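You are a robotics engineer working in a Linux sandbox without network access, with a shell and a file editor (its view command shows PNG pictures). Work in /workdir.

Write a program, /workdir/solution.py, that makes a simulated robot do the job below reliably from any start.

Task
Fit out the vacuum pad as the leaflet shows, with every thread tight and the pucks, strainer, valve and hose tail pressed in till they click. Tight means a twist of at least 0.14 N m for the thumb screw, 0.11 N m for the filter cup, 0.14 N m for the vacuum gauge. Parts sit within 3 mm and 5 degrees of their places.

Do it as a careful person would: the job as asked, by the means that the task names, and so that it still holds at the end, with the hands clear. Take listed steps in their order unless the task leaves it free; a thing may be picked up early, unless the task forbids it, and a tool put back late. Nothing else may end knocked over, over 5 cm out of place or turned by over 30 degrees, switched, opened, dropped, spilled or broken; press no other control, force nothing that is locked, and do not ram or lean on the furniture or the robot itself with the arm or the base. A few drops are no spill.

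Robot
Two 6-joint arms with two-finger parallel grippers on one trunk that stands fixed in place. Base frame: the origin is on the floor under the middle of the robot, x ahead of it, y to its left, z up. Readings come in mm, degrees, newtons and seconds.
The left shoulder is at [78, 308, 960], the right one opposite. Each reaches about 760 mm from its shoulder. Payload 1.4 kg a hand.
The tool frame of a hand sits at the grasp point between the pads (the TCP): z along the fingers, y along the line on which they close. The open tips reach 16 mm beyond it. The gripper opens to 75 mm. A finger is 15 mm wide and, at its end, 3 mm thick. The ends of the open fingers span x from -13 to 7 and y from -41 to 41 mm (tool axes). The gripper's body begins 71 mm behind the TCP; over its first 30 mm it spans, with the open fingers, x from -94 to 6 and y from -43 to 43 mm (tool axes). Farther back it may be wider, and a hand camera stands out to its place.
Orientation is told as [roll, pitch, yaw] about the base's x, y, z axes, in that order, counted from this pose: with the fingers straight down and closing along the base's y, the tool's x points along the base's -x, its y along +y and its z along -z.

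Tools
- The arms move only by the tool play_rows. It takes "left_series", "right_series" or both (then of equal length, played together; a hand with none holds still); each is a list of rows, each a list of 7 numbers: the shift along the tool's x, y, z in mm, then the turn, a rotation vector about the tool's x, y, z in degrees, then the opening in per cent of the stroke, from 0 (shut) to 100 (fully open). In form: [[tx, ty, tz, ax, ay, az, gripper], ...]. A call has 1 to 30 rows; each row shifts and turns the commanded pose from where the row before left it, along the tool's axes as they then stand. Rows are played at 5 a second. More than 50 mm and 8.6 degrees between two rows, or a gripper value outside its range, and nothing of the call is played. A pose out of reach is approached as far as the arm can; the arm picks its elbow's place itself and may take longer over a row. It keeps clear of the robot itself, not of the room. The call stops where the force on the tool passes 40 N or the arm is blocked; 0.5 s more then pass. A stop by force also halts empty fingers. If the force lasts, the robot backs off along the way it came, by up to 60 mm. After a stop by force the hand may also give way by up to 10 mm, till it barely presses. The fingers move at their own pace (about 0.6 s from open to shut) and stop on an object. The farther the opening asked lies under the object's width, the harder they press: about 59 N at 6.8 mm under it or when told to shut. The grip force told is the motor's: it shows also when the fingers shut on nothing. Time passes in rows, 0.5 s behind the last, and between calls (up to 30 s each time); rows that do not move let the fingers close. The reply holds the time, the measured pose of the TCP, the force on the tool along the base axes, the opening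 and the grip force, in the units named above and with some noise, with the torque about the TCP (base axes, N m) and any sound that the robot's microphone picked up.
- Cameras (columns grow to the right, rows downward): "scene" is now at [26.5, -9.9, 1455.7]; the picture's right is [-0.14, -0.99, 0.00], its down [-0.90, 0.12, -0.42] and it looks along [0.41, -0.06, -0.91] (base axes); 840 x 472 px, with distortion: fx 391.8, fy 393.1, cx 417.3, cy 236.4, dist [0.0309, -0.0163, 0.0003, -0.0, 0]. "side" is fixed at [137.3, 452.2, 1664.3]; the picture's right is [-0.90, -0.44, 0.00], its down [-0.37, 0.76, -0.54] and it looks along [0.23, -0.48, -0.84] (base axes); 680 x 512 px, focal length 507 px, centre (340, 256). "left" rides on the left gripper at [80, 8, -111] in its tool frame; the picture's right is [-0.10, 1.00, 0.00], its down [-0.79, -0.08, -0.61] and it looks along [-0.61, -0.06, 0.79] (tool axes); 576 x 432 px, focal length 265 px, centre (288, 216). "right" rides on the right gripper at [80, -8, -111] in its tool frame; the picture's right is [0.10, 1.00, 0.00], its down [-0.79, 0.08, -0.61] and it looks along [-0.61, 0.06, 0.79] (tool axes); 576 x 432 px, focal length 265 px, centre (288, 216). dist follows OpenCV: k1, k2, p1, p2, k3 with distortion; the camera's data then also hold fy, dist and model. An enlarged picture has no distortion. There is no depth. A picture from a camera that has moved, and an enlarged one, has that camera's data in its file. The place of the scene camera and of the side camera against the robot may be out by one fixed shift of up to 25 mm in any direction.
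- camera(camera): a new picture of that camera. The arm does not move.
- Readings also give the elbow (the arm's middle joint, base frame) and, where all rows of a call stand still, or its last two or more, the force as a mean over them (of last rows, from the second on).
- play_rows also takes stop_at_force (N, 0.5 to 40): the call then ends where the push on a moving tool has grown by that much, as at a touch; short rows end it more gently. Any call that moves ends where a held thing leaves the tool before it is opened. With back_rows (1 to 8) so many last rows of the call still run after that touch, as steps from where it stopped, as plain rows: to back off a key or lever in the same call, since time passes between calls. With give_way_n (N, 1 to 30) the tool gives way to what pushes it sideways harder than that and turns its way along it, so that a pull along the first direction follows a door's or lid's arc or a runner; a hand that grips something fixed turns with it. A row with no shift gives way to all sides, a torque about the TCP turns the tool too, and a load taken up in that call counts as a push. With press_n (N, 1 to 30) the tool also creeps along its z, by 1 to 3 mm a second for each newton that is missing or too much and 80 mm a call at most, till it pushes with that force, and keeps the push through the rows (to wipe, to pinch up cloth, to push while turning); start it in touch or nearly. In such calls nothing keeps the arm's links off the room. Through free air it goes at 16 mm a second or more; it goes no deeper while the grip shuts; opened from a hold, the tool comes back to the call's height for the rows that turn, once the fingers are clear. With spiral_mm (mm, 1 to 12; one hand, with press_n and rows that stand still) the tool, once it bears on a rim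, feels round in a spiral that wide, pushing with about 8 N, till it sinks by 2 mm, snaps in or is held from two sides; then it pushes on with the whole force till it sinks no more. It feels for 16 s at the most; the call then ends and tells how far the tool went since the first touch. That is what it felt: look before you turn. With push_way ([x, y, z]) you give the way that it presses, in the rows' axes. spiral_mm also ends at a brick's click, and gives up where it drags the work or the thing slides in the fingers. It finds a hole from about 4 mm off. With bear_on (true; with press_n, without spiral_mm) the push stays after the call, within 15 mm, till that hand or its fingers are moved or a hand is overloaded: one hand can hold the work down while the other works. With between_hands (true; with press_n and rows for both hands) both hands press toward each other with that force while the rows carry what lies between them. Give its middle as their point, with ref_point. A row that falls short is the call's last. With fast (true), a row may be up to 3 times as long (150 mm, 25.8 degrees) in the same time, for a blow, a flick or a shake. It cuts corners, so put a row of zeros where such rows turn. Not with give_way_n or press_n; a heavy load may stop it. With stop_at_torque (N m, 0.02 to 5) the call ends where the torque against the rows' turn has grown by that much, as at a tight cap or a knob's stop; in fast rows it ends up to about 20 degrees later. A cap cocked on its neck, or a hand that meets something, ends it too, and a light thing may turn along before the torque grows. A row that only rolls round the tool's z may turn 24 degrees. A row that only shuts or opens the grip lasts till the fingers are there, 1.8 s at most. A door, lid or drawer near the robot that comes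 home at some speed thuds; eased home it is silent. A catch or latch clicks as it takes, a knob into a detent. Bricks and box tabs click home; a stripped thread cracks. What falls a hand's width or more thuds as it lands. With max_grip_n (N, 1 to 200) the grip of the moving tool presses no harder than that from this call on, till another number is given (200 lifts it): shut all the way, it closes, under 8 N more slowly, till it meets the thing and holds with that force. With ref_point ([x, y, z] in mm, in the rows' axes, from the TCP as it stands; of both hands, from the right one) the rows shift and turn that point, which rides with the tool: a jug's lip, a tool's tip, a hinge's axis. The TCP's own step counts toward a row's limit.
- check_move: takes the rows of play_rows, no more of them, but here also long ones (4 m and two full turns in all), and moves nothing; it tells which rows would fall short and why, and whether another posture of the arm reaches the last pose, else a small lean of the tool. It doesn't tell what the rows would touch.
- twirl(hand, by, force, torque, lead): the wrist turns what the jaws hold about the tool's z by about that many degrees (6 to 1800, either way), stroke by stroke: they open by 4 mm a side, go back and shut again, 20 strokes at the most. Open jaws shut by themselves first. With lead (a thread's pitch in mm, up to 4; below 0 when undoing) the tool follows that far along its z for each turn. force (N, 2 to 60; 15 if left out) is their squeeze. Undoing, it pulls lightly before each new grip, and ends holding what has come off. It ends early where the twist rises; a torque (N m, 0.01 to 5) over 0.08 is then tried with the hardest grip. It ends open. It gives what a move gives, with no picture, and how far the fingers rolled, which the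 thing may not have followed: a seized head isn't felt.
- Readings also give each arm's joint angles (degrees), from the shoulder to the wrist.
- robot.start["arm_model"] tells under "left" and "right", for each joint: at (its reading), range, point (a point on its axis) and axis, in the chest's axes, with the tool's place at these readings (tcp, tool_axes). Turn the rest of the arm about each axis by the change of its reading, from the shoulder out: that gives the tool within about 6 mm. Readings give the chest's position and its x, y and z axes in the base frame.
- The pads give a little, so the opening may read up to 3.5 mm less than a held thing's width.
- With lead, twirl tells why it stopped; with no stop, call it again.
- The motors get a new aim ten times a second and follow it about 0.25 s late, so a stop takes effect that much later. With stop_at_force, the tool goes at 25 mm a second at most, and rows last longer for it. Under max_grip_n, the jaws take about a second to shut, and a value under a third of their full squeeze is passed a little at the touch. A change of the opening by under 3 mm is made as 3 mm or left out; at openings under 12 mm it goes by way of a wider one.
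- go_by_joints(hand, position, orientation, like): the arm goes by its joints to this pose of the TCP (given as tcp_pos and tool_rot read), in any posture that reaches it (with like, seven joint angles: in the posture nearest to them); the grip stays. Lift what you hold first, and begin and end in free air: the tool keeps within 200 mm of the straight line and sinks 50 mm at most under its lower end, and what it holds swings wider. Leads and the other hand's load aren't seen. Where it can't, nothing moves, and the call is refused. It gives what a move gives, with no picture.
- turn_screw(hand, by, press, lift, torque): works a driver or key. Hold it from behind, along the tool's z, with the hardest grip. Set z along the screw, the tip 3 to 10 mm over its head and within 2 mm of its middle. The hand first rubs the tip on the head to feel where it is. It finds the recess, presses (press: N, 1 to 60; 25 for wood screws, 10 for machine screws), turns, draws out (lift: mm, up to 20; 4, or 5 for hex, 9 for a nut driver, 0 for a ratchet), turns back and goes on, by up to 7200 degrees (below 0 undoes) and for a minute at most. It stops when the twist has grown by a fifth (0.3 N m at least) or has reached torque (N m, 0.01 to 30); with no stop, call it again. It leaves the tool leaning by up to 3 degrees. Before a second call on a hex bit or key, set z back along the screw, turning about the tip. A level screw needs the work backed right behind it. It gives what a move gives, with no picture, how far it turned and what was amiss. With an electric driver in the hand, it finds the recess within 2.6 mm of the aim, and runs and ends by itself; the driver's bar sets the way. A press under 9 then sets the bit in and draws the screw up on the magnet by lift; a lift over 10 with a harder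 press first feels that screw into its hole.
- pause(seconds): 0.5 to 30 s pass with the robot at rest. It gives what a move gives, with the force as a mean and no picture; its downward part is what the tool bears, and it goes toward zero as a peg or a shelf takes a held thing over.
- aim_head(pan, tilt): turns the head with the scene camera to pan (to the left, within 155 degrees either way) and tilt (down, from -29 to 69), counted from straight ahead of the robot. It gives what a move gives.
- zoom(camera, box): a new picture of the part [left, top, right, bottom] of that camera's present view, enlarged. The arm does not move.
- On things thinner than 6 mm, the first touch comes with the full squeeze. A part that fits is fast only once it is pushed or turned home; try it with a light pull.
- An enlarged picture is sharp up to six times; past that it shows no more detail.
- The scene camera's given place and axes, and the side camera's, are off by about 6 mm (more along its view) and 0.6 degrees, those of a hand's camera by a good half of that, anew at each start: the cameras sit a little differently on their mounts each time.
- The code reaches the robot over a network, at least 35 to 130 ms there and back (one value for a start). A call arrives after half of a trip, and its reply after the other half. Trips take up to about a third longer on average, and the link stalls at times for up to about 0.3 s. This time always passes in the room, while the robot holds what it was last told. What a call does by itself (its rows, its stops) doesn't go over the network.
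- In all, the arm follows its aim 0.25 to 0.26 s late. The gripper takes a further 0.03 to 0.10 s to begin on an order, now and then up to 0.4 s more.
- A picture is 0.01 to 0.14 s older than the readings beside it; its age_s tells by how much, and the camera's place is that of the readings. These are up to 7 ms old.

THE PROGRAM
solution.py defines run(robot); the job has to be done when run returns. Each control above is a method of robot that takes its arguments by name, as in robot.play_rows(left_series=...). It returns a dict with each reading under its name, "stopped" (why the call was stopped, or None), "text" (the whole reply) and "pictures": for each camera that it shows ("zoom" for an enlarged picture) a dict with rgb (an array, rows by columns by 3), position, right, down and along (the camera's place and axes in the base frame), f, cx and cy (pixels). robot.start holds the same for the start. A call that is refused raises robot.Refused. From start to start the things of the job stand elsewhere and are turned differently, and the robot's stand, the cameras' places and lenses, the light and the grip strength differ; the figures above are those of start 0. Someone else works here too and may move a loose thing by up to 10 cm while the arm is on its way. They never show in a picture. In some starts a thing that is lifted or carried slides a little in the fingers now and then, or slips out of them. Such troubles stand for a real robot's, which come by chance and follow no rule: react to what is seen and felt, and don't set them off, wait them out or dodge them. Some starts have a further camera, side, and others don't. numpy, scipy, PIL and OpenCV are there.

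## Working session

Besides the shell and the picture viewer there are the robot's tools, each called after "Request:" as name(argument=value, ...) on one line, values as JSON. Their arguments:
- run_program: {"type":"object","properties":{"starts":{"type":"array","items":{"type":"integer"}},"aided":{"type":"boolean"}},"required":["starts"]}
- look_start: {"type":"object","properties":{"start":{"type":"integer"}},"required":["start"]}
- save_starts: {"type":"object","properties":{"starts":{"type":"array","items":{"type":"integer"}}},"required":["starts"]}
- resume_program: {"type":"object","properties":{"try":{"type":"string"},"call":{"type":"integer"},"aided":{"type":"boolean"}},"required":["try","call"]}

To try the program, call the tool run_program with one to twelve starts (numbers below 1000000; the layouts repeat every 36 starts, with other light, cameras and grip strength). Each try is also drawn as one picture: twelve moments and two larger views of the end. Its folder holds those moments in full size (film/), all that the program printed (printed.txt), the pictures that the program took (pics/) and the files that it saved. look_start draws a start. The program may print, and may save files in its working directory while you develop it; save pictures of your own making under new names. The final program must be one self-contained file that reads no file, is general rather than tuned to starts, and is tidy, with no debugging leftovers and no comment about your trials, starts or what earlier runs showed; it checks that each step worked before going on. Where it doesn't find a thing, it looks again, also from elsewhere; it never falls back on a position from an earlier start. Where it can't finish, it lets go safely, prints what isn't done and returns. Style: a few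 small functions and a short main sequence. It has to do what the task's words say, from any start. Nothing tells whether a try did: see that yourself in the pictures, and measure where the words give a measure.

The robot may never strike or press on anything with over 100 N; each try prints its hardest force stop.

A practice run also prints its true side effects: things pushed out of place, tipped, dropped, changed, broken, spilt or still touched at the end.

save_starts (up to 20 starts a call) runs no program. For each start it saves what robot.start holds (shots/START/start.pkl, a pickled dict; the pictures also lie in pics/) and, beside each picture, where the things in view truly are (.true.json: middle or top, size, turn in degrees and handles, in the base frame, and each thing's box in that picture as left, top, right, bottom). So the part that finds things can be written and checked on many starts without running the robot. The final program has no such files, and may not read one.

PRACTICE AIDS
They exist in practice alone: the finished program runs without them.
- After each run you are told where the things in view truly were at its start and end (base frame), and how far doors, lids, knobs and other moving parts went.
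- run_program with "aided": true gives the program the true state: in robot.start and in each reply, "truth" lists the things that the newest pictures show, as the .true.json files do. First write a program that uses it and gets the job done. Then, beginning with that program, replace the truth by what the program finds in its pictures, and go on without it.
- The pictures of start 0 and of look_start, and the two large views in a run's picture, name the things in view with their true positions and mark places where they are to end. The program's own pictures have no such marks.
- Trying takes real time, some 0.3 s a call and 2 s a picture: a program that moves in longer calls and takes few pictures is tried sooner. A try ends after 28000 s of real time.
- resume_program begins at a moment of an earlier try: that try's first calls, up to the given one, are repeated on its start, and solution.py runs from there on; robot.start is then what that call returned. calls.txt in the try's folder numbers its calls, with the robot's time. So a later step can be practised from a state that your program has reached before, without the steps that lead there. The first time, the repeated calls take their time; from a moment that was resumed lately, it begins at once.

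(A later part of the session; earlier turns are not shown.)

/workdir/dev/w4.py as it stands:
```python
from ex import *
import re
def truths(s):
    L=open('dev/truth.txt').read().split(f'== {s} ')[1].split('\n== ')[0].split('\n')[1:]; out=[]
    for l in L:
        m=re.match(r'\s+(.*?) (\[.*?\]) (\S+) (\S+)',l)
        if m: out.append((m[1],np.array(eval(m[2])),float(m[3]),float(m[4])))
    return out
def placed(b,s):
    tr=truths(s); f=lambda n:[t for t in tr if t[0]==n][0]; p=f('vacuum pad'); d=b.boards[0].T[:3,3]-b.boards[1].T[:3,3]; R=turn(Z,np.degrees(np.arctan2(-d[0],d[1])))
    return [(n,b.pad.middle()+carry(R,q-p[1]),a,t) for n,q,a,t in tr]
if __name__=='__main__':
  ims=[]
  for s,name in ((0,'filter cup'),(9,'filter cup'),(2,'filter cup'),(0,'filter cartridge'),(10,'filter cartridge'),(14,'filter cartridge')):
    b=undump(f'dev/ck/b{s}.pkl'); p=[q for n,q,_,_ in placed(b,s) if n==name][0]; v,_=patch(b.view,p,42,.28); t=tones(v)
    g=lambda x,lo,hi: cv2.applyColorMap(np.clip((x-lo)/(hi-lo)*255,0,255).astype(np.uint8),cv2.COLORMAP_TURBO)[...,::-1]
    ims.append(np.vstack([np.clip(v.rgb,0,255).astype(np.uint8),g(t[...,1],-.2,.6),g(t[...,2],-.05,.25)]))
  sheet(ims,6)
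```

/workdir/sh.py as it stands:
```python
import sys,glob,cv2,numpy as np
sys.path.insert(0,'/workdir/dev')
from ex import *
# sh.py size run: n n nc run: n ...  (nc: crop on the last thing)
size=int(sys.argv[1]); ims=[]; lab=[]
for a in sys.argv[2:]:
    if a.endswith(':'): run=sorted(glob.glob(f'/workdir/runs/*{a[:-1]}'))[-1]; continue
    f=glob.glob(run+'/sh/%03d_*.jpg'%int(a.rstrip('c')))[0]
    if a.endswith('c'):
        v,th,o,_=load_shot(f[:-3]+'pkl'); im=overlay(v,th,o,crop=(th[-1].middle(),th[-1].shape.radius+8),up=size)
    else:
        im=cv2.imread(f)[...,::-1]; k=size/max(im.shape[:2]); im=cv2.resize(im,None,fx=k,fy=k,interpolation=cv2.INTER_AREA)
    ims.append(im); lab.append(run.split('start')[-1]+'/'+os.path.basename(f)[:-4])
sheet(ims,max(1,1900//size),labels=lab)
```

```bash
cd /workdir; cat src/c_vision.py; sed -n '/===== 2 screw/,/===== 3/p' runs/044_start8/log.txt | cut -c1-170
```

```text
# ---------------------------------------------------------------- fitting shapes to pictures

class View:
    """An undistorted picture with the pose and the lens of its camera."""

    def __init__(self, rgb, C, focal, centre, white=np.ones(3)):
        self.rgb, self.C, self.focal, self.centre, self.white = rgb, C, focal, centre, white
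        self.eye, self.size = C[:3, 3], np.array(rgb.shape[1::-1])

    def project(self, points):
        local = (points - self.eye) @ self.C[:3, :3]
        return local[..., :2] / np.maximum(local[..., 2:], 1) * self.focal + self.centre

    def ray(self, pixels):
        flat = (pixels - self.centre) / self.focal
        return np.concatenate([flat, np.ones_like(flat[..., :1])], -1) @ self.C[:3, :3].T

    def on_level(self, pixels, z):
        ray = self.ray(pixels)
        return self.eye + ray * (z - self.eye[2]) / np.minimum(ray[..., 2:], -1e-3)

    def scale(self, point):
        """Pixels per millimetre at a point."""
        return self.focal / max((point - self.eye) @ self.C[:3, 2], 1)

    def inside(self, pixels, rim=2):
        return ((pixels >= rim) & (pixels <= self.size - 1 - rim)).all(-1)

    def sample(self, pixels, image=None):
        grid = pixels.reshape(len(pixels), -1, 2).astype(np.float32)
        image = self.rgb if image is None else image
        values = cv2.remap(image, grid, None, cv2.INTER_LINEAR, borderMode=cv2.BORDER_REPLICATE)
        return values.reshape(pixels.shape[:-1] + image.shape[2:])

    def edges(self, thing, others=(), rims=False):
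        """The visible edge samples of a thing: indices, points, pixels and outward normals in the picture."""
        index = thing.outline(self.eye, others, rims)
        points, axes = carry(thing.T, thing.shape.points[index]), thing.T[:3, :3].T
        pixels = self.project(points)
        along = self.project(points + 0.1 * thing.shape.tangent[index] @ axes) - pixels
        outward = self.project(points + 0.1 * thing.shape.outward[index] @ axes) - pixels
        normals = unit(along[:, ::-1] * [1, -1])
        normals *= np.where((normals * outward).sum(1) < 0, -1, 1)[:, None]
        weights = thing.shape.length[index] * norm(along, axis=1) / (0.1 * self.scale(thing.middle()))
        return index, points, pixels, normals, weights


def view_of(picture, C=None):
    if C is None:
        axes = np.column_stack([picture["right"], picture["down"], picture["along"]])
        C = pose(picture["position"], Rotation.from_matrix(axes).as_matrix())
    rgb = cv2.GaussianBlur(picture["rgb"].astype(np.float32), (0, 0), 0.7)
    return View(rgb, C, picture["f"], np.array([picture["cx"], picture["cy"]]) - 0.5)


def nearest_edges(view, pixels, normals, reach):
    """Along each normal, the offset in pixels and the strength of the likeliest edge."""
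    pitch = max(0.5, reach / 12)
    offsets = np.arange(-np.ceil(reach / pitch) - 3, np.ceil(reach / pitch) + 3.5) * pitch
    line, across = pixels[:, None] + normals[:, None] * offsets[:, None], normals[:, None, ::-1] * [1, -1]
    profile = np.mean([view.sample(line + k * max(1, pitch) * across) for k in (-2, -1, 0, 1, 2)], 0)
    strength = norm(np.diff(np.log(profile + 25), axis=1), axis=2) / min(pitch, 1)
    slope = norm(np.diff((profile / 255) ** 2.2, axis=1), axis=2)
    offsets = (offsets[1:] + offsets[:-1]) / 2
    peak = (slope >= np.roll(slope, 1, 1)) & (slope >= np.roll(slope, -1, 1)) & (abs(offsets) <= reach)
    score = peak * np.sqrt(strength) * np.exp(-(offsets / reach) ** 2)
    rows, best = np.arange(len(pixels)), np.clip(score.argmax(1), 1, len(offsets) - 2)
    before, top, after = (slope[rows, best + k] for k in (-1, 0, 1))
    fine = np.clip(0.5 * (before - after) / np.minimum(before - 2 * top + after, -1e-9), -1, 1)
    return offsets[best] + fine * pitch, strength[rows, best] * (score[rows, best] > 0)


def edge_equations(view, thing, others, reach):
    """Rows (d pixel / d step of the thing about its middle), offsets and weights of its edges; reach in mm."""
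    _, points, pixels, normals, lengths = view.edges(thing, others)
    seen = view.inside(pixels)
    points, pixels, normals, lengths = points[seen], pixels[seen], normals[seen], lengths[seen]
    if not len(points):
        return np.zeros((0, 6)), np.zeros(0), np.zeros(0)
    scale = view.scale(thing.middle())
    offsets, strength = nearest_edges(view, pixels, normals, max(1.5, reach * scale))
    shift = np.stack([((view.project(points + 0.01 * e) - pixels) * normals).sum(1) * 100 for e in (X, Y, Z)], 1)
    rows = np.hstack([shift, np.radians(np.cross(points - thing.middle(), shift))])
    return rows / scale, offsets / scale, np.clip(strength / 0.08, 0, 1) ** 2 * lengths


def fit(thing, view, others, spread, axes=np.eye(3)):
    """Pull the thing's pose onto the edges in the view; spread says how far (mm, degrees) it may be out on the axes.

    A seventh unknown is the amount by which blur makes its outline swell."""
    scaled = block_diag(axes, axes, 1) / np.append(np.repeat(spread, 6 // len(spread)), 0.2)
    prior, total = scaled @ scaled.T, np.zeros(7)
    for reach in 2.5, 1.5, 1, 0.6, 0.5:
        rows, offsets, weights = edge_equations(view, thing, others, reach)
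        rows, change = np.column_stack([rows, np.ones(len(rows))]), np.zeros(7)
        for _ in range(6):
            agree = 1 / (1 + ((offsets - rows @ change) / (reach / 3)) ** 2)
            weighted = rows.T * (weights * agree ** 2 / max(reach / 2, 0.4) ** 2 / 5)
            change = np.linalg.solve(weighted @ rows + prior, weighted @ offsets - prior @ total)
        total[:6] += change[:6]
        thing.T = pose(change[:3]) @ about(thing.middle(), turn(change[3:6])) @ thing.T


def tones(view, rgb=None):
    """Log brightness, warmth and greenness against the view's white; woods have next to no greenness."""
    logs = np.log(((view.rgb if rgb is None else rgb) + 6) / (view.white + 6)).astype(np.float32)
    return logs @ np.float32([[1 / 3, 1, -1], [1 / 3, 0, 1.62], [1 / 3, -1, -0.62]])


COLOURS = {  # ranges of brightness, warmth and greenness
    "metal": [(-0.6, 0.5), (-0.06, 0.08), (-0.04, 0.04)], "steel": [(-0.9, 0.5), (-0.1, 0.25), (-0.05, 0.06)],
    "wood": [(-1.4, -0.2), (0.45, 0.72), (-0.08, 0.05)], "pine": [(-1.0, 0.1), (0.3, 0.5), (-0.01, 0.14)],
    "beech": [(-1.8, -0.1), (0.72, 1.08), (-0.08, 0.05)], "bronze": [(-1.9, -0.3), (1.08, 2), (-0.15, 0.1)],
    "brass": [(-1.8, 0.2), (0.6, 2.2), (0.18, 0.9)], "cream": [(-0.7, 0.6), (0, 0.5), (0, 0.16)],
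    "black": [(-3.5, -1.25), (-0.15, 0.42), (-0.08, 0.08)], "dark": [(-3.5, -1.0), (-0.2, 0.3), (-0.1, 0.1)],
    "blue": [(-2.2, 0), (-2.5, -0.65), (0.1, 1.2)], "red": [(-2.2, 0), (0.5, 2.5), (-2.5, -0.5)],
    "clear": [(-2, 0.3), (-0.2, 0.55), (0.02, 0.3)], "paper": [(-0.45, 0.5), (-0.05, 0.15), (-0.04, 0.06)],
}


def likeness(tone, material, close=False):
    """From 0 to 1, how much the tones look like the material; from close by, gloss and shade tell more."""
    low, high = np.array(COLOURS[material], np.float32).T
    return np.exp(-(tone - tone.clip(low, high)) ** 2 @ np.float32([0.4, 0.18, 0.03] if close else [0.2, 0.06, 0.02]) ** -2)


def patch(view, point, half, pitch):
    """A square view about the point, half mm to each side and with pitch mm to a pixel; from close by it is level."""
    size, sight = 2 * int(half / pitch) + 1, point - view.eye
    axis = -Z if norm(sight) < 2 * half else unit(sight)
    C = about(view.eye, swing(view.C[:3, 2], axis)) @ view.C
    small = View(np.zeros((size, size, 3)), C, sight @ axis / pitch, np.zeros(2), view.white)
    small.centre = size // 2 - small.project(point)
    pixels = view.project(small.eye + sight @ axis * small.ray(np.mgrid[:size, :size].T))
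    spots = 0.3 * pitch * view.focal / norm(sight) * np.array([[1, 1], [1, -1], [-1, 1], [-1, -1]])
    small.rgb = np.mean([view.sample(pixels + spot) for spot in spots], 0)
    return small, view.inside(pixels)


def cover(view, things, grow):
    """A mask of the pixels that the things cover, grown by some millimetres."""
    mask = np.zeros(view.rgb.shape[:2], np.uint8)
    for thing in things:
        for _, corners in thing.shape.pieces:
            line = cv2.convexHull(np.rint(view.project(carry(thing.T, corners))).astype(np.int32))
            cv2.fillConvexPoly(mask, line, 1)
            cv2.polylines(mask, [line], True, 1, int(2 * grow * view.scale(thing.middle())) + 1)
    return mask > 0


class Matcher:
    """Scores poses of a shape near a point by the edges and colours that a view shows along its outline."""

    def __init__(self, view, shape, point, radius, taken=()):
        pitch = max(shape.radius / 150, radius / 40, 0.5)
        self.view, valid = patch(view, point, 1.3 * shape.radius + radius + 15, pitch)
        self.span, self.materials = int(radius / pitch), sorted(set(shape.material))
        inset = max(2, 0.5 + np.clip(3 / view.scale(point), 0, 1.2) / pitch)
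        logs = cv2.GaussianBlur(np.log(self.view.rgb + 25), (0, 0), 0.7)
        slope_u, slope_v = cv2.Sobel(logs, -1, 1, 0) / 8, cv2.Sobel(logs, -1, 0, 1) / 8
        steep, square = np.sqrt((slope_u ** 2 + slope_v ** 2).sum(2)) + 1e-6, np.ones((3, 3))
        crest = (steep / cv2.dilate(steep, square)) ** 4 * (1 - np.exp(-(steep / 0.03) ** 2))
        tone, free = tones(self.view), ~cover(self.view, taken, 0)
        alike = [likeness(tone, material, norm(point - view.eye) < 400) * free for material in self.materials]
        self.answers = np.zeros((len(alike), 16) + valid.shape, np.float32)
        for k, way in enumerate(turn(Z, np.arange(16) * 22.5)[:, :2, 0].astype(np.float32)):
            edge = crest * (((way[0] * slope_u + way[1] * slope_v) ** 2).sum(2) / steep ** 2) ** 3
            edge = cv2.GaussianBlur(cv2.dilate(edge, square), (0, 0), 0.8)
            for m, colour in enumerate(alike):
                within = np.roll(colour, np.rint(inset * way[::-1]).astype(int), (0, 1))
                self.answers[m, k] = np.where(valid, (0.2 + 0.8 * within) * (0.25 + 0.75 * edge) - 0.45, 0)

    def slide(self, thing, others, span):
        """Shift the thing to its best place across the view; sets its score and, from 0 to 1, its quality."""
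        index, _, pixels, normals, weights = self.view.edges(thing, others, True)
        windows = np.lib.stride_tricks.sliding_window_view(self.answers, (2 * span + 1,) * 2, (2, 3))
        u, v = np.clip(np.rint(pixels).astype(int) - span, 0, windows.shape[2] - 1).T
        way = np.rint(np.arctan2(normals[:, 1], normals[:, 0]) / np.pi * 8).astype(int) % 16
        material = np.searchsorted(self.materials, thing.shape.material[index])
        scores = np.tensordot(weights.astype(np.float32), windows[material, way, v, u], 1)
        middle, eye = thing.middle(), self.view.eye
        ray = self.view.ray(self.view.project(middle) + np.unravel_index(scores.argmax(), scores.shape)[::-1] - span)
        steep = self.view.C[2, 2] < -0.5
        thing.T = pose(eye + ray * ((middle - eye)[2] / ray[2] if steep else norm(middle - eye) / norm(ray)) - middle) @ thing.T
        thing.score, thing.quality = scores.max(), 0.45 + scores.max() / max(weights.sum(), 1)
        return thing


def locate(view, kind, poses, radius, others=(), spread=(10, 10), keep=3, taken=(), axes=np.eye(3)):
    """The thing that fits the view best, starting from the poses shifted by up to radius mm.

    The others may hide it, and the pixels of the things that are taken do not count for it."""
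    things = [Thing(kind, T) for T in poses]
    matcher = Matcher(view, things[0].shape, np.mean([thing.middle() for thing in things], 0), radius, taken)
    for span in matcher.span, matcher.span // 4:
        things = sorted((matcher.slide(thing, others, span) for thing in things), key=lambda thing: -thing.score)[:4 * keep]
    for thing in things[:keep]:
        fit(thing, view, others, spread, axes)
        matcher.slide(thing, others, 0)
    return max(things[:keep], key=lambda thing: thing.score)


def scatter(thing, view, angles, depth, count):
    """Poses around the thing's own: turned by up to the angles about x, y, z and moved along the line of sight."""
    spread = np.vstack([np.zeros(4), (np.arange(1, count)[:, None] * np.sqrt([2, 3, 5, 7])) % 1 * 2 - 1])
    middle = thing.middle()
    return pose(middle + spread[:, 3:] * depth * unit(middle - view.eye)) @ turn(spread[:, :3] * angles) @ pose(-middle) @ thing.T


def refine(view, thing, others=(), radius=6, angles=(2, 2, 2), depth=3, spread=(5, 5)):
    """A thing located again near its present pose."""
    return locate(view, thing.kind, scatter(thing, view, angles, depth, 16), radius, others, spread)


def search(view, thing, others, radius, angle=6):
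    """A large thing located again, though it may be far out in place and in attitude."""
    found = locate(view, thing.kind, scatter(thing, view, angle, radius / 2, 60), radius, others, keep=6)
    for _ in range(2):
        again = locate(view, thing.kind, scatter(found, view, 3, 14, 24), 18, others, keep=4)
        found = max(found, again, key=lambda thing: thing.quality)
    return found


===== 2 screw 386.8
 rest/free 0.66 0.66 0.39 [ 0.3 -0.   0.7]
   #14 inspect
 seen screw 0.66 [ 1.4 -1.6 -2. ] 0.06
take screw right 2.35 tilt 0.06 22.0 38.0
   #15 hover
 seen screw 0.79 [-0.3 -0.7 -0. ] 0.28
  settle [-0.1 -0.2 -0.1]
 grip 20.7 [ 0.2  0.  -0.1 -0.1 -0.2 -0.2]
 lifted 13.62 [-0.2, -0.2, 0.1]
 held 0.74 [-0.1 -1.2  0.2  0.  -0.  -0. ]
arrive screw 0.33 tilt 0.4
 work manifold 0.71 [ 0.5  0.1 -0.2 -0.1  0.   0.2]
 held 0.73 [ 0.   0.   0.2  0.  -0.  -0. ]
   #16 aim
  dry [ 0.1 -0.4 17.5  0.1 -0.  -0.2]
 work manifold 0.7 [-0.3  0.3  0.1 -0.   0.  -0. ]
 held 0.72 [ 0.1  0.1  0.1  0.  -0.  -0. ]
   #17 aim
  peck [0. 0.] [-0.1 -0.3 -5. ] 0.1
  sank [-0.3 -0.1  6.9 -0.1  0.2 -0.2] 4.9
   stir [ 0.4 -0.2  0.7] 4.2
   stir [ 0.7 -1.4  1.1] 3.6
   stir [ 1.3 -1.4  0.9] 3.5
   stir [ 1.8 -1.1  1. ] 2.7
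   stir [ 1.3 -0.3  1. ] 3.7
   stir [1.  0.8 1.2] 4.7
  down [ 0.4  0.6  7.1 -0.2  0.3 -0.3] 4.7
 work manifold 0.72 [-0.1 -1.3  0.2 -0.   0.1 -0.2]
measure screw 0.38 [ 0.4  0.3 11.7  0.  -0.1  0. ]
   TRUE screw [  41. -145.   -2.] 11.0 0
   TRUE screw [ -31. -141.    3.] 125.0 29
   #18 measure
 work manifold 0.66 [-0.1  0.3 -0.  -0.   0.1  0.1]
measure screw 0.39 [-0.1 -0.8 -0.2  0.  -0.  -0. ]
   TRUE screw [  41. -145.   -2.] 11.0 0
   TRUE screw [ -31. -141.    3.] 125.0 29
   #19 measure
TROUBLE the screw is not on its seat 433.7
found screw 0.39 [274.9  10.8   8.4] 77.83
   #20 survey
anchor left [ 0.6  1.8  2.  -0.3  0.5 -0.2]
 rest/free 0.58 0.72 158.2 [ 2.3  2.1 -0.1]
   #21 inspect
 seen screw 0.58 [-6.5 -8.7 -5.1] 90.0
TROUBLE no way to take the screw 453.7
   #22 survey
anchor left [ 0.3  1.5  2.1 -0.2  0.2 -0.2]
 rest/free 0.59 0.61 90.46 [-0.6  0.   0.1]
   #23 inspect
 seen screw 0.59 [ 3.8 -1.7 -7.4] 90.0
TROUBLE no way to take the screw 473.6
===== 3 puck 473.6
```

```bash
cd /workdir; python3 sh.py 400 044_start8: 16 17 18 19 21 23; sed -n '/===== 1 screw/,/===== 2/p' runs/044_start8/log.txt | cut -c1-170 | head -32
```

```text
===== 1 screw 237.2
 rest/free 0.8 0.8 0.5 [-0.2  0.2  0.5]
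   #7 inspect
 seen screw 0.8 [ 1.  -2.7 -1.8] 0.07
take screw right 1.97 tilt 0.07 22.0 38.0
   #8 hover
 seen screw 0.77 [ 1.   1.8 -0. ] 0.23
  settle [ 0.3  0.4 -0.4]
 grip 20.4 [ 0.5  0.1 -0.4 -0.   0.2  0. ]
 lifted 15.43 [0.8, 0.5, 0.0]
 held 0.75 [ 0.4  0.5 -0.1  0.  -0.   0. ]
arrive screw 0.39 tilt 0.21
 work manifold 0.72 [ 1.  -1.3 -0.  -0.  -0.  -0.2]
 held 0.72 [ 0.1 -0.  -0.1  0.  -0.  -0. ]
   #9 aim
  dry [-0.8  0.3 16.8  0.1  0.1  0.2]
 work manifold 0.7 [-0.3 -0.3  0.2 -0.   0.   0. ]
 held 0.73 [ 0.1  0.  -0.   0.  -0.  -0. ]
   #10 aim
  peck [0. 0.] [ 0.6  0.3 -5.3] -0.3
  sank [ 1.2  0.2  6.4  0.1 -0.1  0.1] 0.5
   stir [-0.7  0.7 -0.9] 2.1
   stir [-0.1  0.2  0.8] 2.9
   stir [-0.3 -0.   0.7] 4.6
   stir [ 0.  -0.1  0.5] 3.5
   stir [-0.1  0.2  0.9] 3.8
   stir [-0.2  1.   1.1] 4.2
  down [0.7 1.5 3.6 0.3 0.2 0.1] 4.2
 work manifold 0.74 [-0.7  0.6  0.  -0.   0.   0. ]
measure screw 0.78 [ 0.8 -0.3  5.7 -0.2  0.6  0. ]
   TRUE screw [  41. -144.    3.] 46.0 0
   #11 measure
```

View /workdir/pics/m.png

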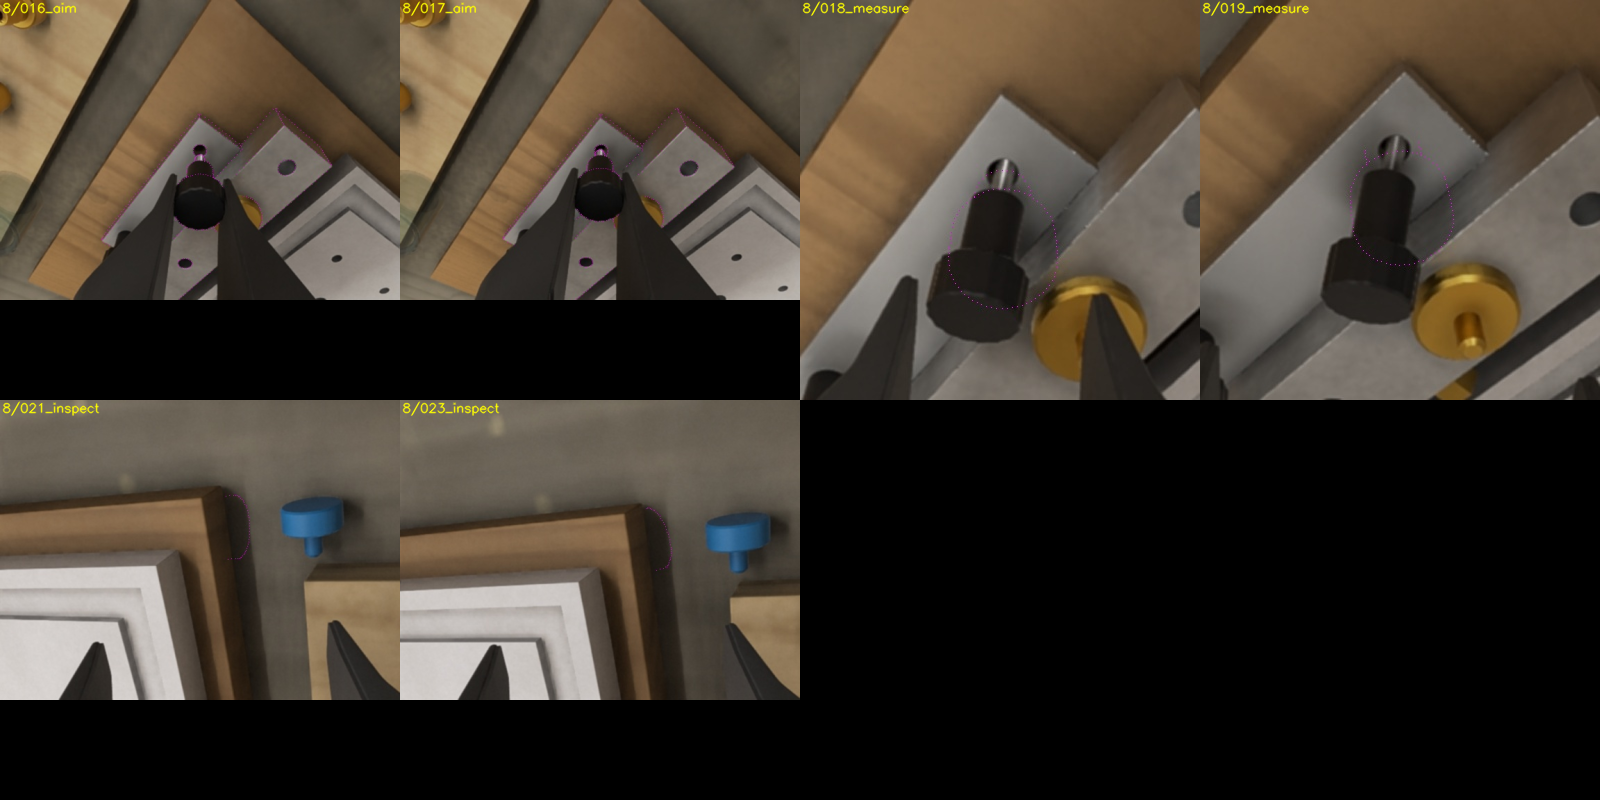

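```bash
cd /workdir; sed -n '/===== 8 long/,/===== 9/p' runs/044_start4/log.txt | grep -v -E 'settle|held|work' | cut -c1-150
```

```text
===== 8 long strip 954.6
 rest/free 0.88 0.81 3.66 [-0.2  0.6  1.2]
   #50 inspect
 seen long strip 0.88 [-0.9 -0.7 -0.5] 0.1
take long strip left 3.1 tilt 0.1 12 28
   #51 hover
 seen long strip 0.8 [12.1  0.2 -0.1] 0.67
take long strip left 3.56 tilt 10.04 12 28
   #52 hover
 seen long strip 0.81 [ 4.1  1.5 -0.1] 1.08
 grip 10.7 [-0.3 -0.4 -0.2  0.  -0.2  0.1]
 lifted 10.74 [-0.9, -0.8, -0.6]
 strip width 10.6 12
arrive long strip 0.71 tilt 10.44
   #53 aim
   #54 aim
  lay (0, np.float64(14.5), 4) [-3.7 18.1  3.7  0.8  0.9 -0. ] [-0.5, 0.4, 8.3]
  lay (-4, -3, 1.5, 16, 3) [ -3.4  -0.3   9.8 -15.9   3.1   0.5] [-0.8, 1.1, 3.7]
  lay (0.5, -3, 1.5, 16, 3) [ 11.1  -2.6   6.9 -16.2   0.9   0.9] [-2.0, 0.4, -0.2]
   #55 aim
  lay (0, np.float64(14.5), 4) [ 5.1 18.6  3.9  0.8  1.1 -0.2] [0.7, 0.4, 5.2]
  lay (-4, -3, 1.5, 16, 3) [ -0.    2.1   6.  -15.3  -2.3  -0.3] [0.5, -0.3, 2.5]
  lay (0.5, -3, 1.5, 16, 3) [  3.8   1.4   6.6 -15.7  -1.9  -0.3] [2.5, -0.7, 1.4]
  lay (0.5, -3, 1.5, 16) [  4.4   1.8   5.6 -15.3   0.7  -0.2] [0.2, 2.2, 6.1]
  lay (0.5, 0.5, 0.5, 16) [  2.2   4.1   5.  -15.5   0.5   0.1] [-0.3, -0.4, 9.5]
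  lay (0.5, 0.5, 0) [ 2.2  2.8  3.3  0.5  0.3 -0. ] [-2.7, 0.9, 3.8]
  lay (-1, 0, 0) [0.9 2.3 3.9 0.7 0.3 0.1] [-4.2, 2.1, 5.0]
  lay (0, -1, 0) [ 3.1 -0.8  3.8  0.2  0.5  0.2] [-1.0, 2.2, 6.1]
  lay (1, 0, 0) [ 3.   0.7  3.7  0.3  0.4 -0.1] [0.7, -1.0, 6.6]
  lay (0, 1, 0) [1.3 2.4 3.  0.4 0.2 0.1] [-0.7, -2.4, 7.9]
  lay (0, 0, 0) [1.8 1.6 3.2 0.3 0.3 0.1] [-1.8, 2.0, 6.8]
   #56 aim
  lay (0, np.float64(14.5), 4) [-4.9 18.9  4.3  0.7  1.1  0.2] [0.3, 0.2, 6.5]
  lay (-4, -3, 1.5, 16, 3) [ -4.4   0.1   9.9 -15.8   3.    0.4] [-0.9, 0.8, 3.0]
  lay (0.5, -3, 1.5, 16, 3) [ 11.4  -1.4   7.3 -16.1   0.8   0.9] [-1.4, 1.4, 1.1]
   #57 aim
  lay (0, np.float64(14.5), 4) [ 5.  17.3  4.8  0.5  0.8 -0.3] [-0.3, 0.6, 4.9]
  lay (-4, -3, 1.5, 16, 3) [ -2.5   0.3   7.5 -15.8  -2.8  -0.5] [-0.2, 1.8, 3.6]
  lay (0.5, -3, 1.5, 16, 3) [  5.    0.9   6.3 -15.7  -1.9  -0.3] [3.0, -0.8, 0.5]
  lay (0.5, -3, 1.5, 16) [  5.3   2.7   5.5 -15.    0.8  -0.2] [-1.7, 1.5, 4.2]
  lay (0.5, 0.5, 0.5, 16) [  4.1   4.    5.  -14.9   0.5  -0.2] [-1.2, -0.3, 7.9]
  lay (0.5, 0.5, 0) [3.9 3.  3.5 0.6 0.4 0.1] [-2.4, 1.6, 5.3]
  lay (-1, 0, 0) [-1.1  1.2  3.3  0.3  0.1  0.1] [-4.2, 2.1, 4.4]
  lay (0, -1, 0) [ 1.5 -1.4  3.3  0.1  0.2 -0.2] [-0.9, 0.6, 7.5]
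  lay (1, 0, 0) [ 2.  -0.7  3.3  0.   0.2 -0.2] [1.8, -1.1, 7.3]
  lay (0, 1, 0) [-0.4  1.6  3.   0.   0.1  0.1] [-0.9, -2.4, 7.5]
  lay (0, 0, 0) [ 1.  -0.   3.1 -0.1  0.1 -0.1] [-1.0, 1.8, 6.9]
TROUBLE the long strip does not go into the groove 1103.5
 lifted 12.43 [-0.6, -0.6, -0.9]
set down 42.23 [340.3 359.7 760.8] tilt 10.56 0.0
   #58 survey
 rest/free 0.91 0.89 3.67 [-0.1  0.1  0.3]
   #59 inspect
 seen long strip 0.91 [-0.7  0.2 -0.3] 0.28
take long strip left 3.44 tilt 0.28 12 28
   #60 hover
 seen long strip 0.88 [ 0.  -0.5 -0. ] 0.82
 grip 10.7 [-0.7 -0.1 -0.6  0.1 -0.3 -0. ]
 lifted 12.44 [0.2, 0.3, -0.5]
 strip width 10.7 12
arrive long strip 0.41 tilt 0.45
   #61 aim
   #62 aim
  lay (0, np.float64(14.5), 4) [-1.1 15.8  5.2  0.4  0.1  0.1] [1.4, 0.0, 6.9]
  lay (-4, -3, 1.5, 16, 3) [ -2.7   0.2   7.3 -15.6   2.9   0.4] [0.7, 0.7, 4.7]
  lay (0.5, -3, 1.5, 16, 3) [  0.8   1.3   7.4 -15.5   2.8   0.4] [-4.3, 1.0, 1.1]
  lay (0.5, -3, 1.5, 16) [  0.    0.6   4.5 -16.    0.4   0.1] [-0.9, 0.0, 4.4]
  lay (0.5, 0.5, 0.5, 16) [ -0.1   3.4   3.2 -16.1   0.1  -0.2] [0.5, -1.3, 3.9]
  lay (0.5, 0.5, 0) [-1.2  2.6  1.2  0.2  0.4 -0.1] [-0.6, 0.6, 3.8]
  lay (-1, 0, 0) [-3.2 -0.   1.7 -0.1  0.5 -0. ] [0.3, 0.4, 4.2]
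  lay (0, -1, 0) [-2.1 -0.8  1.5 -0.2  0.4  0.1] [-2.3, 2.7, 2.9]
  lay (1, 0, 0) [1.  1.2 1.2 0.1 0.2 0.2] [-3.5, 1.6, 2.8]
  lay (0, 1, 0) [-0.   1.9  1.4  0.3  0.3 -0.1] [1.4, -1.0, 3.7]
  lay (0, 0, 0) [-0.6  0.   1.3  0.2  0.3 -0.2] [0.1, -0.4, 5.7]
measure long strip 0.88 [ 0.5 -0.4  0.5  0.  -0.1 -0.2]
   TRUE long strip [ 0. 60.  2.] 180.0 0
   #63 measure
  poke 4.0 [0.2, 0.2, 1.0] [ 0.7 -0.7  3.2]
  poke 8.0 [0.2, -0.3, 9.4] [ 0.1 -0.9  2.3]
  poke 4 [1.0, -1.0, 4.3] [ 0.5 -0.6  3. ]
  poke 4.0 [0.1, -0.8, 4.1] [ 0.6 -1.   1.8]
  poke 8.0 [1.6, -1.9, 8.4] [-0.1 -1.5  1.3]
  poke 4 [1.5, -2.0, 4.8] [ 0.8 -1.2  1.8]
  poke 4.0 [-0.5, 1.7, 4.1] [-0.  -0.   2.7]
  poke 8.0 [-0.1, 0.1, 8.4] [-0.1 -0.2  2.3]
  poke 4 [0.0, -1.1, 3.7] [-0.4 -0.5  3.2]
stands long strip [3.  1.8 3.2]
===== 9 long strip 1227.5
```

```bash
cd /workdir; sed -n '/===== 9 long/,/===== 10/p' runs/044_start2/log.txt | cut -c1-150;  sed -n '/===== 14/,/===== 16/p' runs/044_start2/log.txt | grep -v -E 'settle|held|work' | cut -c1-150
```

```text
===== 9 long strip 1001.6
 rest/free 0.81 0.83 3.67 [-3.4 -1.   9. ]
   #57 inspect
 seen long strip 0.81 [-2.2  2.4  1. ] 1.48
take long strip left 3.89 tilt 10.2 12 28
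   #58 hover
 seen long strip 0.85 [ 2.1 -0.1  0.2] 1.18
  settle [-0.5 -1.1 -0.5]
 grip 11.5 [-0.8  1.  -0.4  0.  -0.2  0. ]
 lifted 10.56 [1.1, -0.2, -0.6]
 strip width 11.5 12
 held 0.86 [ 0.5  0.1 -0.2  0.  -0.   0.1]
set down inf [508.9 380.2 763.8] tilt 9.78 88.94
  settle [-0.7 -0.7 -0.3]
 rest/free 0.9 0.88 92.82 [-0.8  0.1  3.5]
   #59 inspect
 seen long strip 0.9 [-0.1 -0.6 -0.5] 90.53
TROUBLE no way to take the long strip 1029.3
   #60 survey
 rest/free 0.9 0.88 91.75 [-0.1  0.1  0. ]
   #61 inspect
 seen long strip 0.9 [-0.   0.3 -0.5] 90.32
TROUBLE no way to take the long strip 1049.3
   #62 survey
anchor left [-2.1 -1.9  1.3  0.   0.   0.3]
 rest/free 0.91 0.91 91.22 [-0.8  1.1  2.7]
   #63 inspect
 seen long strip 0.91 [ 0.3 -0.2 -0.6] 90.28
TROUBLE no way to take the long strip 1069.3
===== 10 short strip 1069.3
===== 14 cup 1429.2
 rest/free 0.8 0.76 0.58 [-0.3 -0.1  0.5]
   #85 inspect
 seen cup 0.8 [ 1.1 -1.  -0.4] 0.09
take cup right 2.39 tilt 0.09 36.0 52.0
   #86 hover
 seen cup 0.72 [-1.2 -0.1 -0. ] 0.44
 grip 34.9 [ 0.1  0.1 -0.4 -0.2  0.1 -0.1]
 lifted 8.15 [0.2, -0.3, -1.7]
arrive cup 0.34 tilt 0.5
   #87 aim
  dry [-0.7 -0.3 34.  -0.1  0.  -0. ]
   #88 aim
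  peck [0. 0.] [-0.2  0.7 -5.2] 0.6
  sank [ 0.   0.2 20.9 -0.2  0.1  0. ] 0.3
   stir [ 0.  -0.1  1. ] 4.6
   stir [ 0.3 -1.4  1. ] 2.3
   stir [ 0.3 -1.7  0.3] 2.7
   stir [ 0.5 -1.7  0.3] 2.8
   stir [ 0.2 -1.2  0.9] 2.4
   stir [-0.5  0.5  1.3] 4.9
  down [-1.5  1.5  4.4 -0.2  0.   0.4] 4.9
measure cup 0.69 [-0.2  0.6  6.4 -0.   0.4 -0. ]
   TRUE cup [ -27.2 -108.9   32. ] 25.0 0
   #89 measure
measure cup 0.67 [ 0.4 -0.3  6.1 -0.1  0.2  0. ]
   TRUE cup [ -27.2 -108.9   32. ] 25.0 0
   #90 measure
strokes right 200 1
  stroke 1487.4 35.2 [   3.7    1.1    1.6   -1.6   -0.5 -160.1] 0.05 0
  stroke 1495.6 34.9 [   4.4    1.3    1.7   -1.3   -0.6 -160.2] 0.04 0
  stroke 1503.8 35.2 [   3.7    0.8    0.9   -1.4   -0.7 -160.5] 0.06 0
  stroke 1512.0 34.9 [   4.     1.     0.6   -1.6   -0.5 -160.1] 0.04 0
  stroke 1520.0 34.6 [   4.9    1.3    0.8   -1.6   -0.5 -160.4] 0.01 0
   #91 survey
measure cup 0.67 [ 0.2 -0.5  1.2  0.4  0.6 -0. ]
   TRUE cup [ -27.2 -108.9   27. ] 29.0 0
   #92 measure
measure cup 0.65 [ 0.6 -0.3  1.1  0.  -0.   0. ]
   TRUE cup [ -27.2 -108.9   27. ] 29.0 0
   #93 measure
strokes right 200 1
   #94 survey
measure cup 0.69 [ 0.1 -0.5  1.1  0.6  0.3 -0. ]
   TRUE cup [ -27.2 -108.9   27. ] 29.0 0
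   #95 measure
measure cup 0.65 [ 0.5 -0.2  1.1  0.1 -0.   0. ]
   TRUE cup [ -27.2 -108.9   27. ] 29.0 0
   #96 measure
strokes right 200 1
===== 15 gauge 1593.0
anchor right [ 0.3  1.  -4.3  0.1  0.2 -0.1]
   #97 survey
 rest/free 0.6 0.62 0.54 [-0.1 -0.2  0.2]
   #98 inspect
 seen gauge 0.6 [-0.5  1.   0.4] 0.19
take gauge right 7.18 tilt 29.86 42.0 58.0
   #99 hover
 seen gauge 0.68 [ 0.3 -2.2  0.3] 0.4
 grip 40.6 [ 0.4  0.8  1.2 -0.  -0.1  0. ]
 lifted 2.62 [-0.2, -0.1, -1.1]
TROUBLE the gauge is stuck 1633.5
   #100 survey
 rest/free 0.6 0.61 0.4 [-0.1 -0.1  0.1]
   #101 inspect
 seen gauge 0.6 [ 0.2  2.2 -1.7] 0.17
take gauge right 7.05 tilt 29.88 42.0 58.0
   #102 hover
 seen gauge 0.67 [ 0.8 -4.2  0.4] 0.31
 grip 41.0 [-1.   0.3  0.8  0.   0.1 -0.1]
 lifted 1.14 [-0.2, 0.5, -0.9]
TROUBLE the gauge is stuck 1673.6
anchor right [ 3.4  0.8 -0.8 -0.4  0.3  0.1]
   #103 survey
 rest/free 0.61 0.62 0.39 [-0.1 -0.1  0.1]
   #104 inspect
 seen gauge 0.61 [-0.3  3.1 -2.8] 0.16
take gauge right 5.96 tilt 19.85 42.0 58.0
   #105 hover
 seen gauge 0.66 [ 4.2 -4.8  0.7] 0.29
take gauge right 6.09 tilt 19.93 42.0 58.0
anchor right [-2.3 -2.5  3.   0.4 -0.2  0.3]
   #106 hover
 seen gauge 0.69 [-2.1  0.8  0.2] 0.28
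 grip 40.6 [-0.2  0.   0.4 -0.   0.   0.1]
 lifted 4.45 [-1.0, 0.9, -1.3]
arrive gauge 2.04 tilt 19.76
   #107 aim
  dry [ 0.1 -0.4 10.  -0.3  0.2  0.2]
   #108 aim
  peck [0. 0.] [-1.8 -1.2  0.2] 3.4
  peck [-0.4  0.3] [2.1 0.3 0.1] 3.0
  peck [ 0.1 -0.7] [ 0.6 -0.6 -0.1] 4.0
  peck [0.5 0.7] [2.8 0.5 0.2] 5.5
  peck [-1.  -0.2] [-0.1 -0.2 -0.1] 3.3
  peck [ 0.9 -0.6] [ 2.1 -0.5  0.2] 2.7
  dry [ 1.2 -0.2 10.1 -0.  -0.2 -0. ]
   #109 aim
  peck [-0.3  1.2] [ 0.7  0.5 -5.3] 3.7
  sank [ 1.1  0.9  3.4  0.2 -0.1 -0. ] 5.2
   stir [ 0.6 -0.8  0.1] 2.9
   stir [ 0.7 -1.5  1. ] 2.9
   stir [ 1.  -1.8  0.8] 2.8
   stir [ 0.9 -1.9  1. ] 2.5
   stir [ 0.7 -1.3  1. ] 3.6
   stir [0.5 0.6 1.3] 3.3
  down [ 1.3  0.5  3.1  0.4 -0.   0.1] 3.3
measure gauge 0.68 [-0.   0.   3.7  0.1  0.8 -0. ]
   #110 measure
measure gauge 0.6 [ 0.4 -0.4  3.5 -0.6 -0.1  0. ]
   #111 measure
strokes right 180 1
  stroke 1766.7 41.0 [  1.1  -0.8   1.    0.1   0.4 179.5] 0.01 0
  stroke 1774.5 41.0 [  1.7  -0.9   2.5   0.1   0.4 179.6] 0.07 0
  stroke 1782.5 41.0 [  0.9  -0.3   1.3   0.3   0.4 179.5] 0.03 0
  stroke 1790.2 41.0 [  2.   -0.8   1.2  -0.1   0.1 179.9] 0.07 0
  stroke 1798.0 41.0 [   2.1   -0.9    2.     0.4   -0.1 -180. ] 0.08 0
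  stroke 1806.0 41.0 [  1.3  -0.4   2.   -0.2  -0.  179.1] 0.27 1
  stroke 1814.5 41.0 [-1.8 -4.   2.8  0.8 -0.2 45.6] 0.47 2
measure gauge 0.61 [-0.  -0.6  1.  -0.6  0.5  0. ]
   #112 measure
===== 16 hose tail 1818.3
```

```bash
cd /workdir; ls dev | tr '\n' ' '; echo; ls dev/*/ | head -60 | tr '\n' ' '; echo; ls shots | tr '\n' ' '; ls runs/044_start4 runs/044_start4/film; cat dev/hr.py
```

```text
__pycache__ a1.py a2.py cal.pkl cal2.pkl cal_1.0.pkl cal_1.0.pkl2 cal_2.2.pkl cal_2.2.pkl2 ck conv.py dbg.py dims.py ed.py ex.py ex_old.py hr.py kin.py lib.py p1.py p2.py p3.py p4.py q1.py q2.py q3.py q4.py src_ctx2 src_ctx4 src_ctx5 src_ctx6 src_ctx7 sv0.pkl sv1.pkl sv10.pkl sv11.pkl sv2.pkl sv3.pkl sv4.pkl sv5.pkl sv6.pkl sv7.pkl sv8.pkl sv9.pkl t1.py t10.py t2.py t3.py t4.py t5.py t6.py t7.py t8.py t9.py truth.txt u1.py u2.py u3.py u4.py u5.py u6.py u7.py u8.py u9.py v1.py v2.py v3.py v4.py vis.py w1.py w2.py w3.py w4.py w5.py x1.py x2.py y1.py y2.py z1.py z2.py z3.py z4.py z5.py z6.py 
dev/__pycache__/: dbg.cpython-313.pyc ex.cpython-313.pyc kin.cpython-313.pyc lib.cpython-313.pyc vis.cpython-313.pyc  dev/ck/: b0.pkl b1.pkl b10.pkl b11.pkl b12.pkl b13.pkl b14.pkl b15.pkl b2.pkl b3.pkl b4.pkl b5.pkl b6.pkl b7.pkl b8.pkl b9.pkl c4.pkl d0.pkl d1.pkl d10.pkl d11.pkl d12.pkl d13.pkl d14.pkl d15.pkl d2.pkl d3.pkl d4.pkl d5.pkl d6.pkl d7.pkl d8.pkl d9.pkl e8.pkl hr.pkl s8.pkl s8m.pkl s8p.pkl s8s.pkl s8t.pkl t1.pkl t10.pkl t16.pkl t2.pkl t22.pkl t23.pkl t3.pkl t4.pkl t6.pkl t9.pkl tour1.pkl tour10.pkl 
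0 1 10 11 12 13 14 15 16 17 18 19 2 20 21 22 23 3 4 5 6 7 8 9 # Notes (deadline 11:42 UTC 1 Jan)
runs/044_start4:
calls.txt
film
film.png
log.txt
pics
printed.txt
sh
solution.py

runs/044_start4/film:
00_0s.png
01_80s.png
02_134s.png
03_214s.png
04_328s.png
05_506s.png
06_696s.png
07_908s.png
08_1120s.png
09_1380s.png
10_1695s.png
11_2077s.png
# perception harness over the tours
import sys; sys.path.insert(0,'/workdir/dev')
from w4 import *
import multiprocessing as mp, io
NAMES={'manifold':'manifold block','fence':'wooden fence','puck':'support puck','long strip':'long seal strip','short strip':'short seal strip','screw':'thumb screw','strainer':'bronze strainer','cartridge':'filter cartridge','cup':'filter cup'}
STARTS=[1,2,3,4,6,9,10,16,22,23]
def cases(s):
    b=undump(f'/workdir/dev/ck/t{s}.pkl')
    for n,(k,v,F) in enumerate(pickle.load(open(f'/workdir/dev/ck/tour{s}.pkl','rb'))):
        v.rgb=v.rgb.astype(np.float32); t=b.loose[k]
        o=[Thing('finger',T,FINGERS[w]) for T,w in zip(F,(1,-1))]+[x for x in b.things(t,b.leaflet) if norm(x.middle()-t.middle())<x.shape.radius+t.shape.radius+15]
        yield b,n,k,t,v,o
def one(s):
    res=[]; LOG[0]=io.StringIO()
    for b,n,k,t,v,o in cases(s):
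        if KINDS and t.kind not in KINDS: continue
        t0=time.process_time(); r=recognise(v,t,o,b.relief(t)); tr=[x for x in placed(b,s) if x[0]==NAMES.get(t.kind)]
        tr=min(tr,key=lambda x:norm(x[1]-t.middle())) if tr else None
        res.append(dict(s=s,n=n,k=k,kind=t.kind,T=r.T,q=r.quality,mid=r.middle(),tilt=angle_between(r.T[:3,2],Z),tr=tr,head=t.middle(),htilt=angle_between(t.T[:3,2],Z),slant=angle_between(v.eye-r.middle(),Z),log=LOG[0].getvalue().split('\n')[-2],t=time.process_time()-t0))
    return res
def judge(res,show=True):
    bad=[]
    for r in res:
        k=r['kind']; fold=lambda a: min(a%90,90-a%90) if 'strip' in k else min(a,180-a) if k=='cartridge' else a
        mate=[x for x in res if x['s']==r['s'] and x['k']==r['k'] and x is not r]
        if r['tr']: d=r['mid']-r['tr'][1]; dt=fold(r['tilt'])-fold(r['tr'][3])
        elif mate: d=r['mid']-mate[0]['mid']; dt=r['tilt']-mate[0]['tilt']
        else: d=np.zeros(3); dt=0
        r['ok']=norm(d[:2])<9 and abs(d[2])<3 and abs(dt)<6
        if not r['ok'] or r['q']<PARTS[k].sure-0.15:
            bad.append(r)
            if show: print(r['s'],r['n'],k,'q%.2f sl%d tilt%d(%s,h%d)'%(r['q'],r['slant'],r['tilt'],r['tr'] and int(r['tr'][3]),r['htilt']),d,r['log'][10:26])
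    print('bad',len(bad),'of',len(res),'time %.1f'%np.mean([r['t'] for r in res]))
    for k in PARTS:
        q=[r['q'] for r in res if r['kind']==k and r['ok']]
        if q: print(k[:7],len(q),np.percentile(q,[0,20,50]).round(2).tolist(),end='; ')
    print()
    return bad
def show(pairs,size=310):
    res=pickle.load(open('/workdir/dev/ck/hr.pkl','rb')); ims=[]; lab=[]
    for s in dict.fromkeys(p[0] for p in pairs):
        for b,n,k,t,v,o in cases(s):
            if (s,n) in pairs:
                r=[r for r in res if r['s']==s and r['n']==n][0]; th=Thing(t.kind,r['T']); ims.append(overlay(v,[th],o,crop=(th.middle(),th.shape.radius+12),up=size)); lab.append(f"{s}/{n} {t.kind} {r['q']:.2f} {r['tilt']:.0f}")
    sheet(ims,1900//size,labels=lab)
KINDS=[a.replace('_',' ') for a in sys.argv[1:]]
if __name__=='__main__':
    with mp.Pool(2) as p: res=sum(p.map(one,STARTS,1),[])
    bad=judge(res)
    if KINDS: res+=[r for r in pickle.load(open('/workdir/dev/ck/hr.pkl','rb')) if r['kind'] not in KINDS]
    pickle.dump(res,open('/workdir/dev/ck/hr.pkl','wb'))
```

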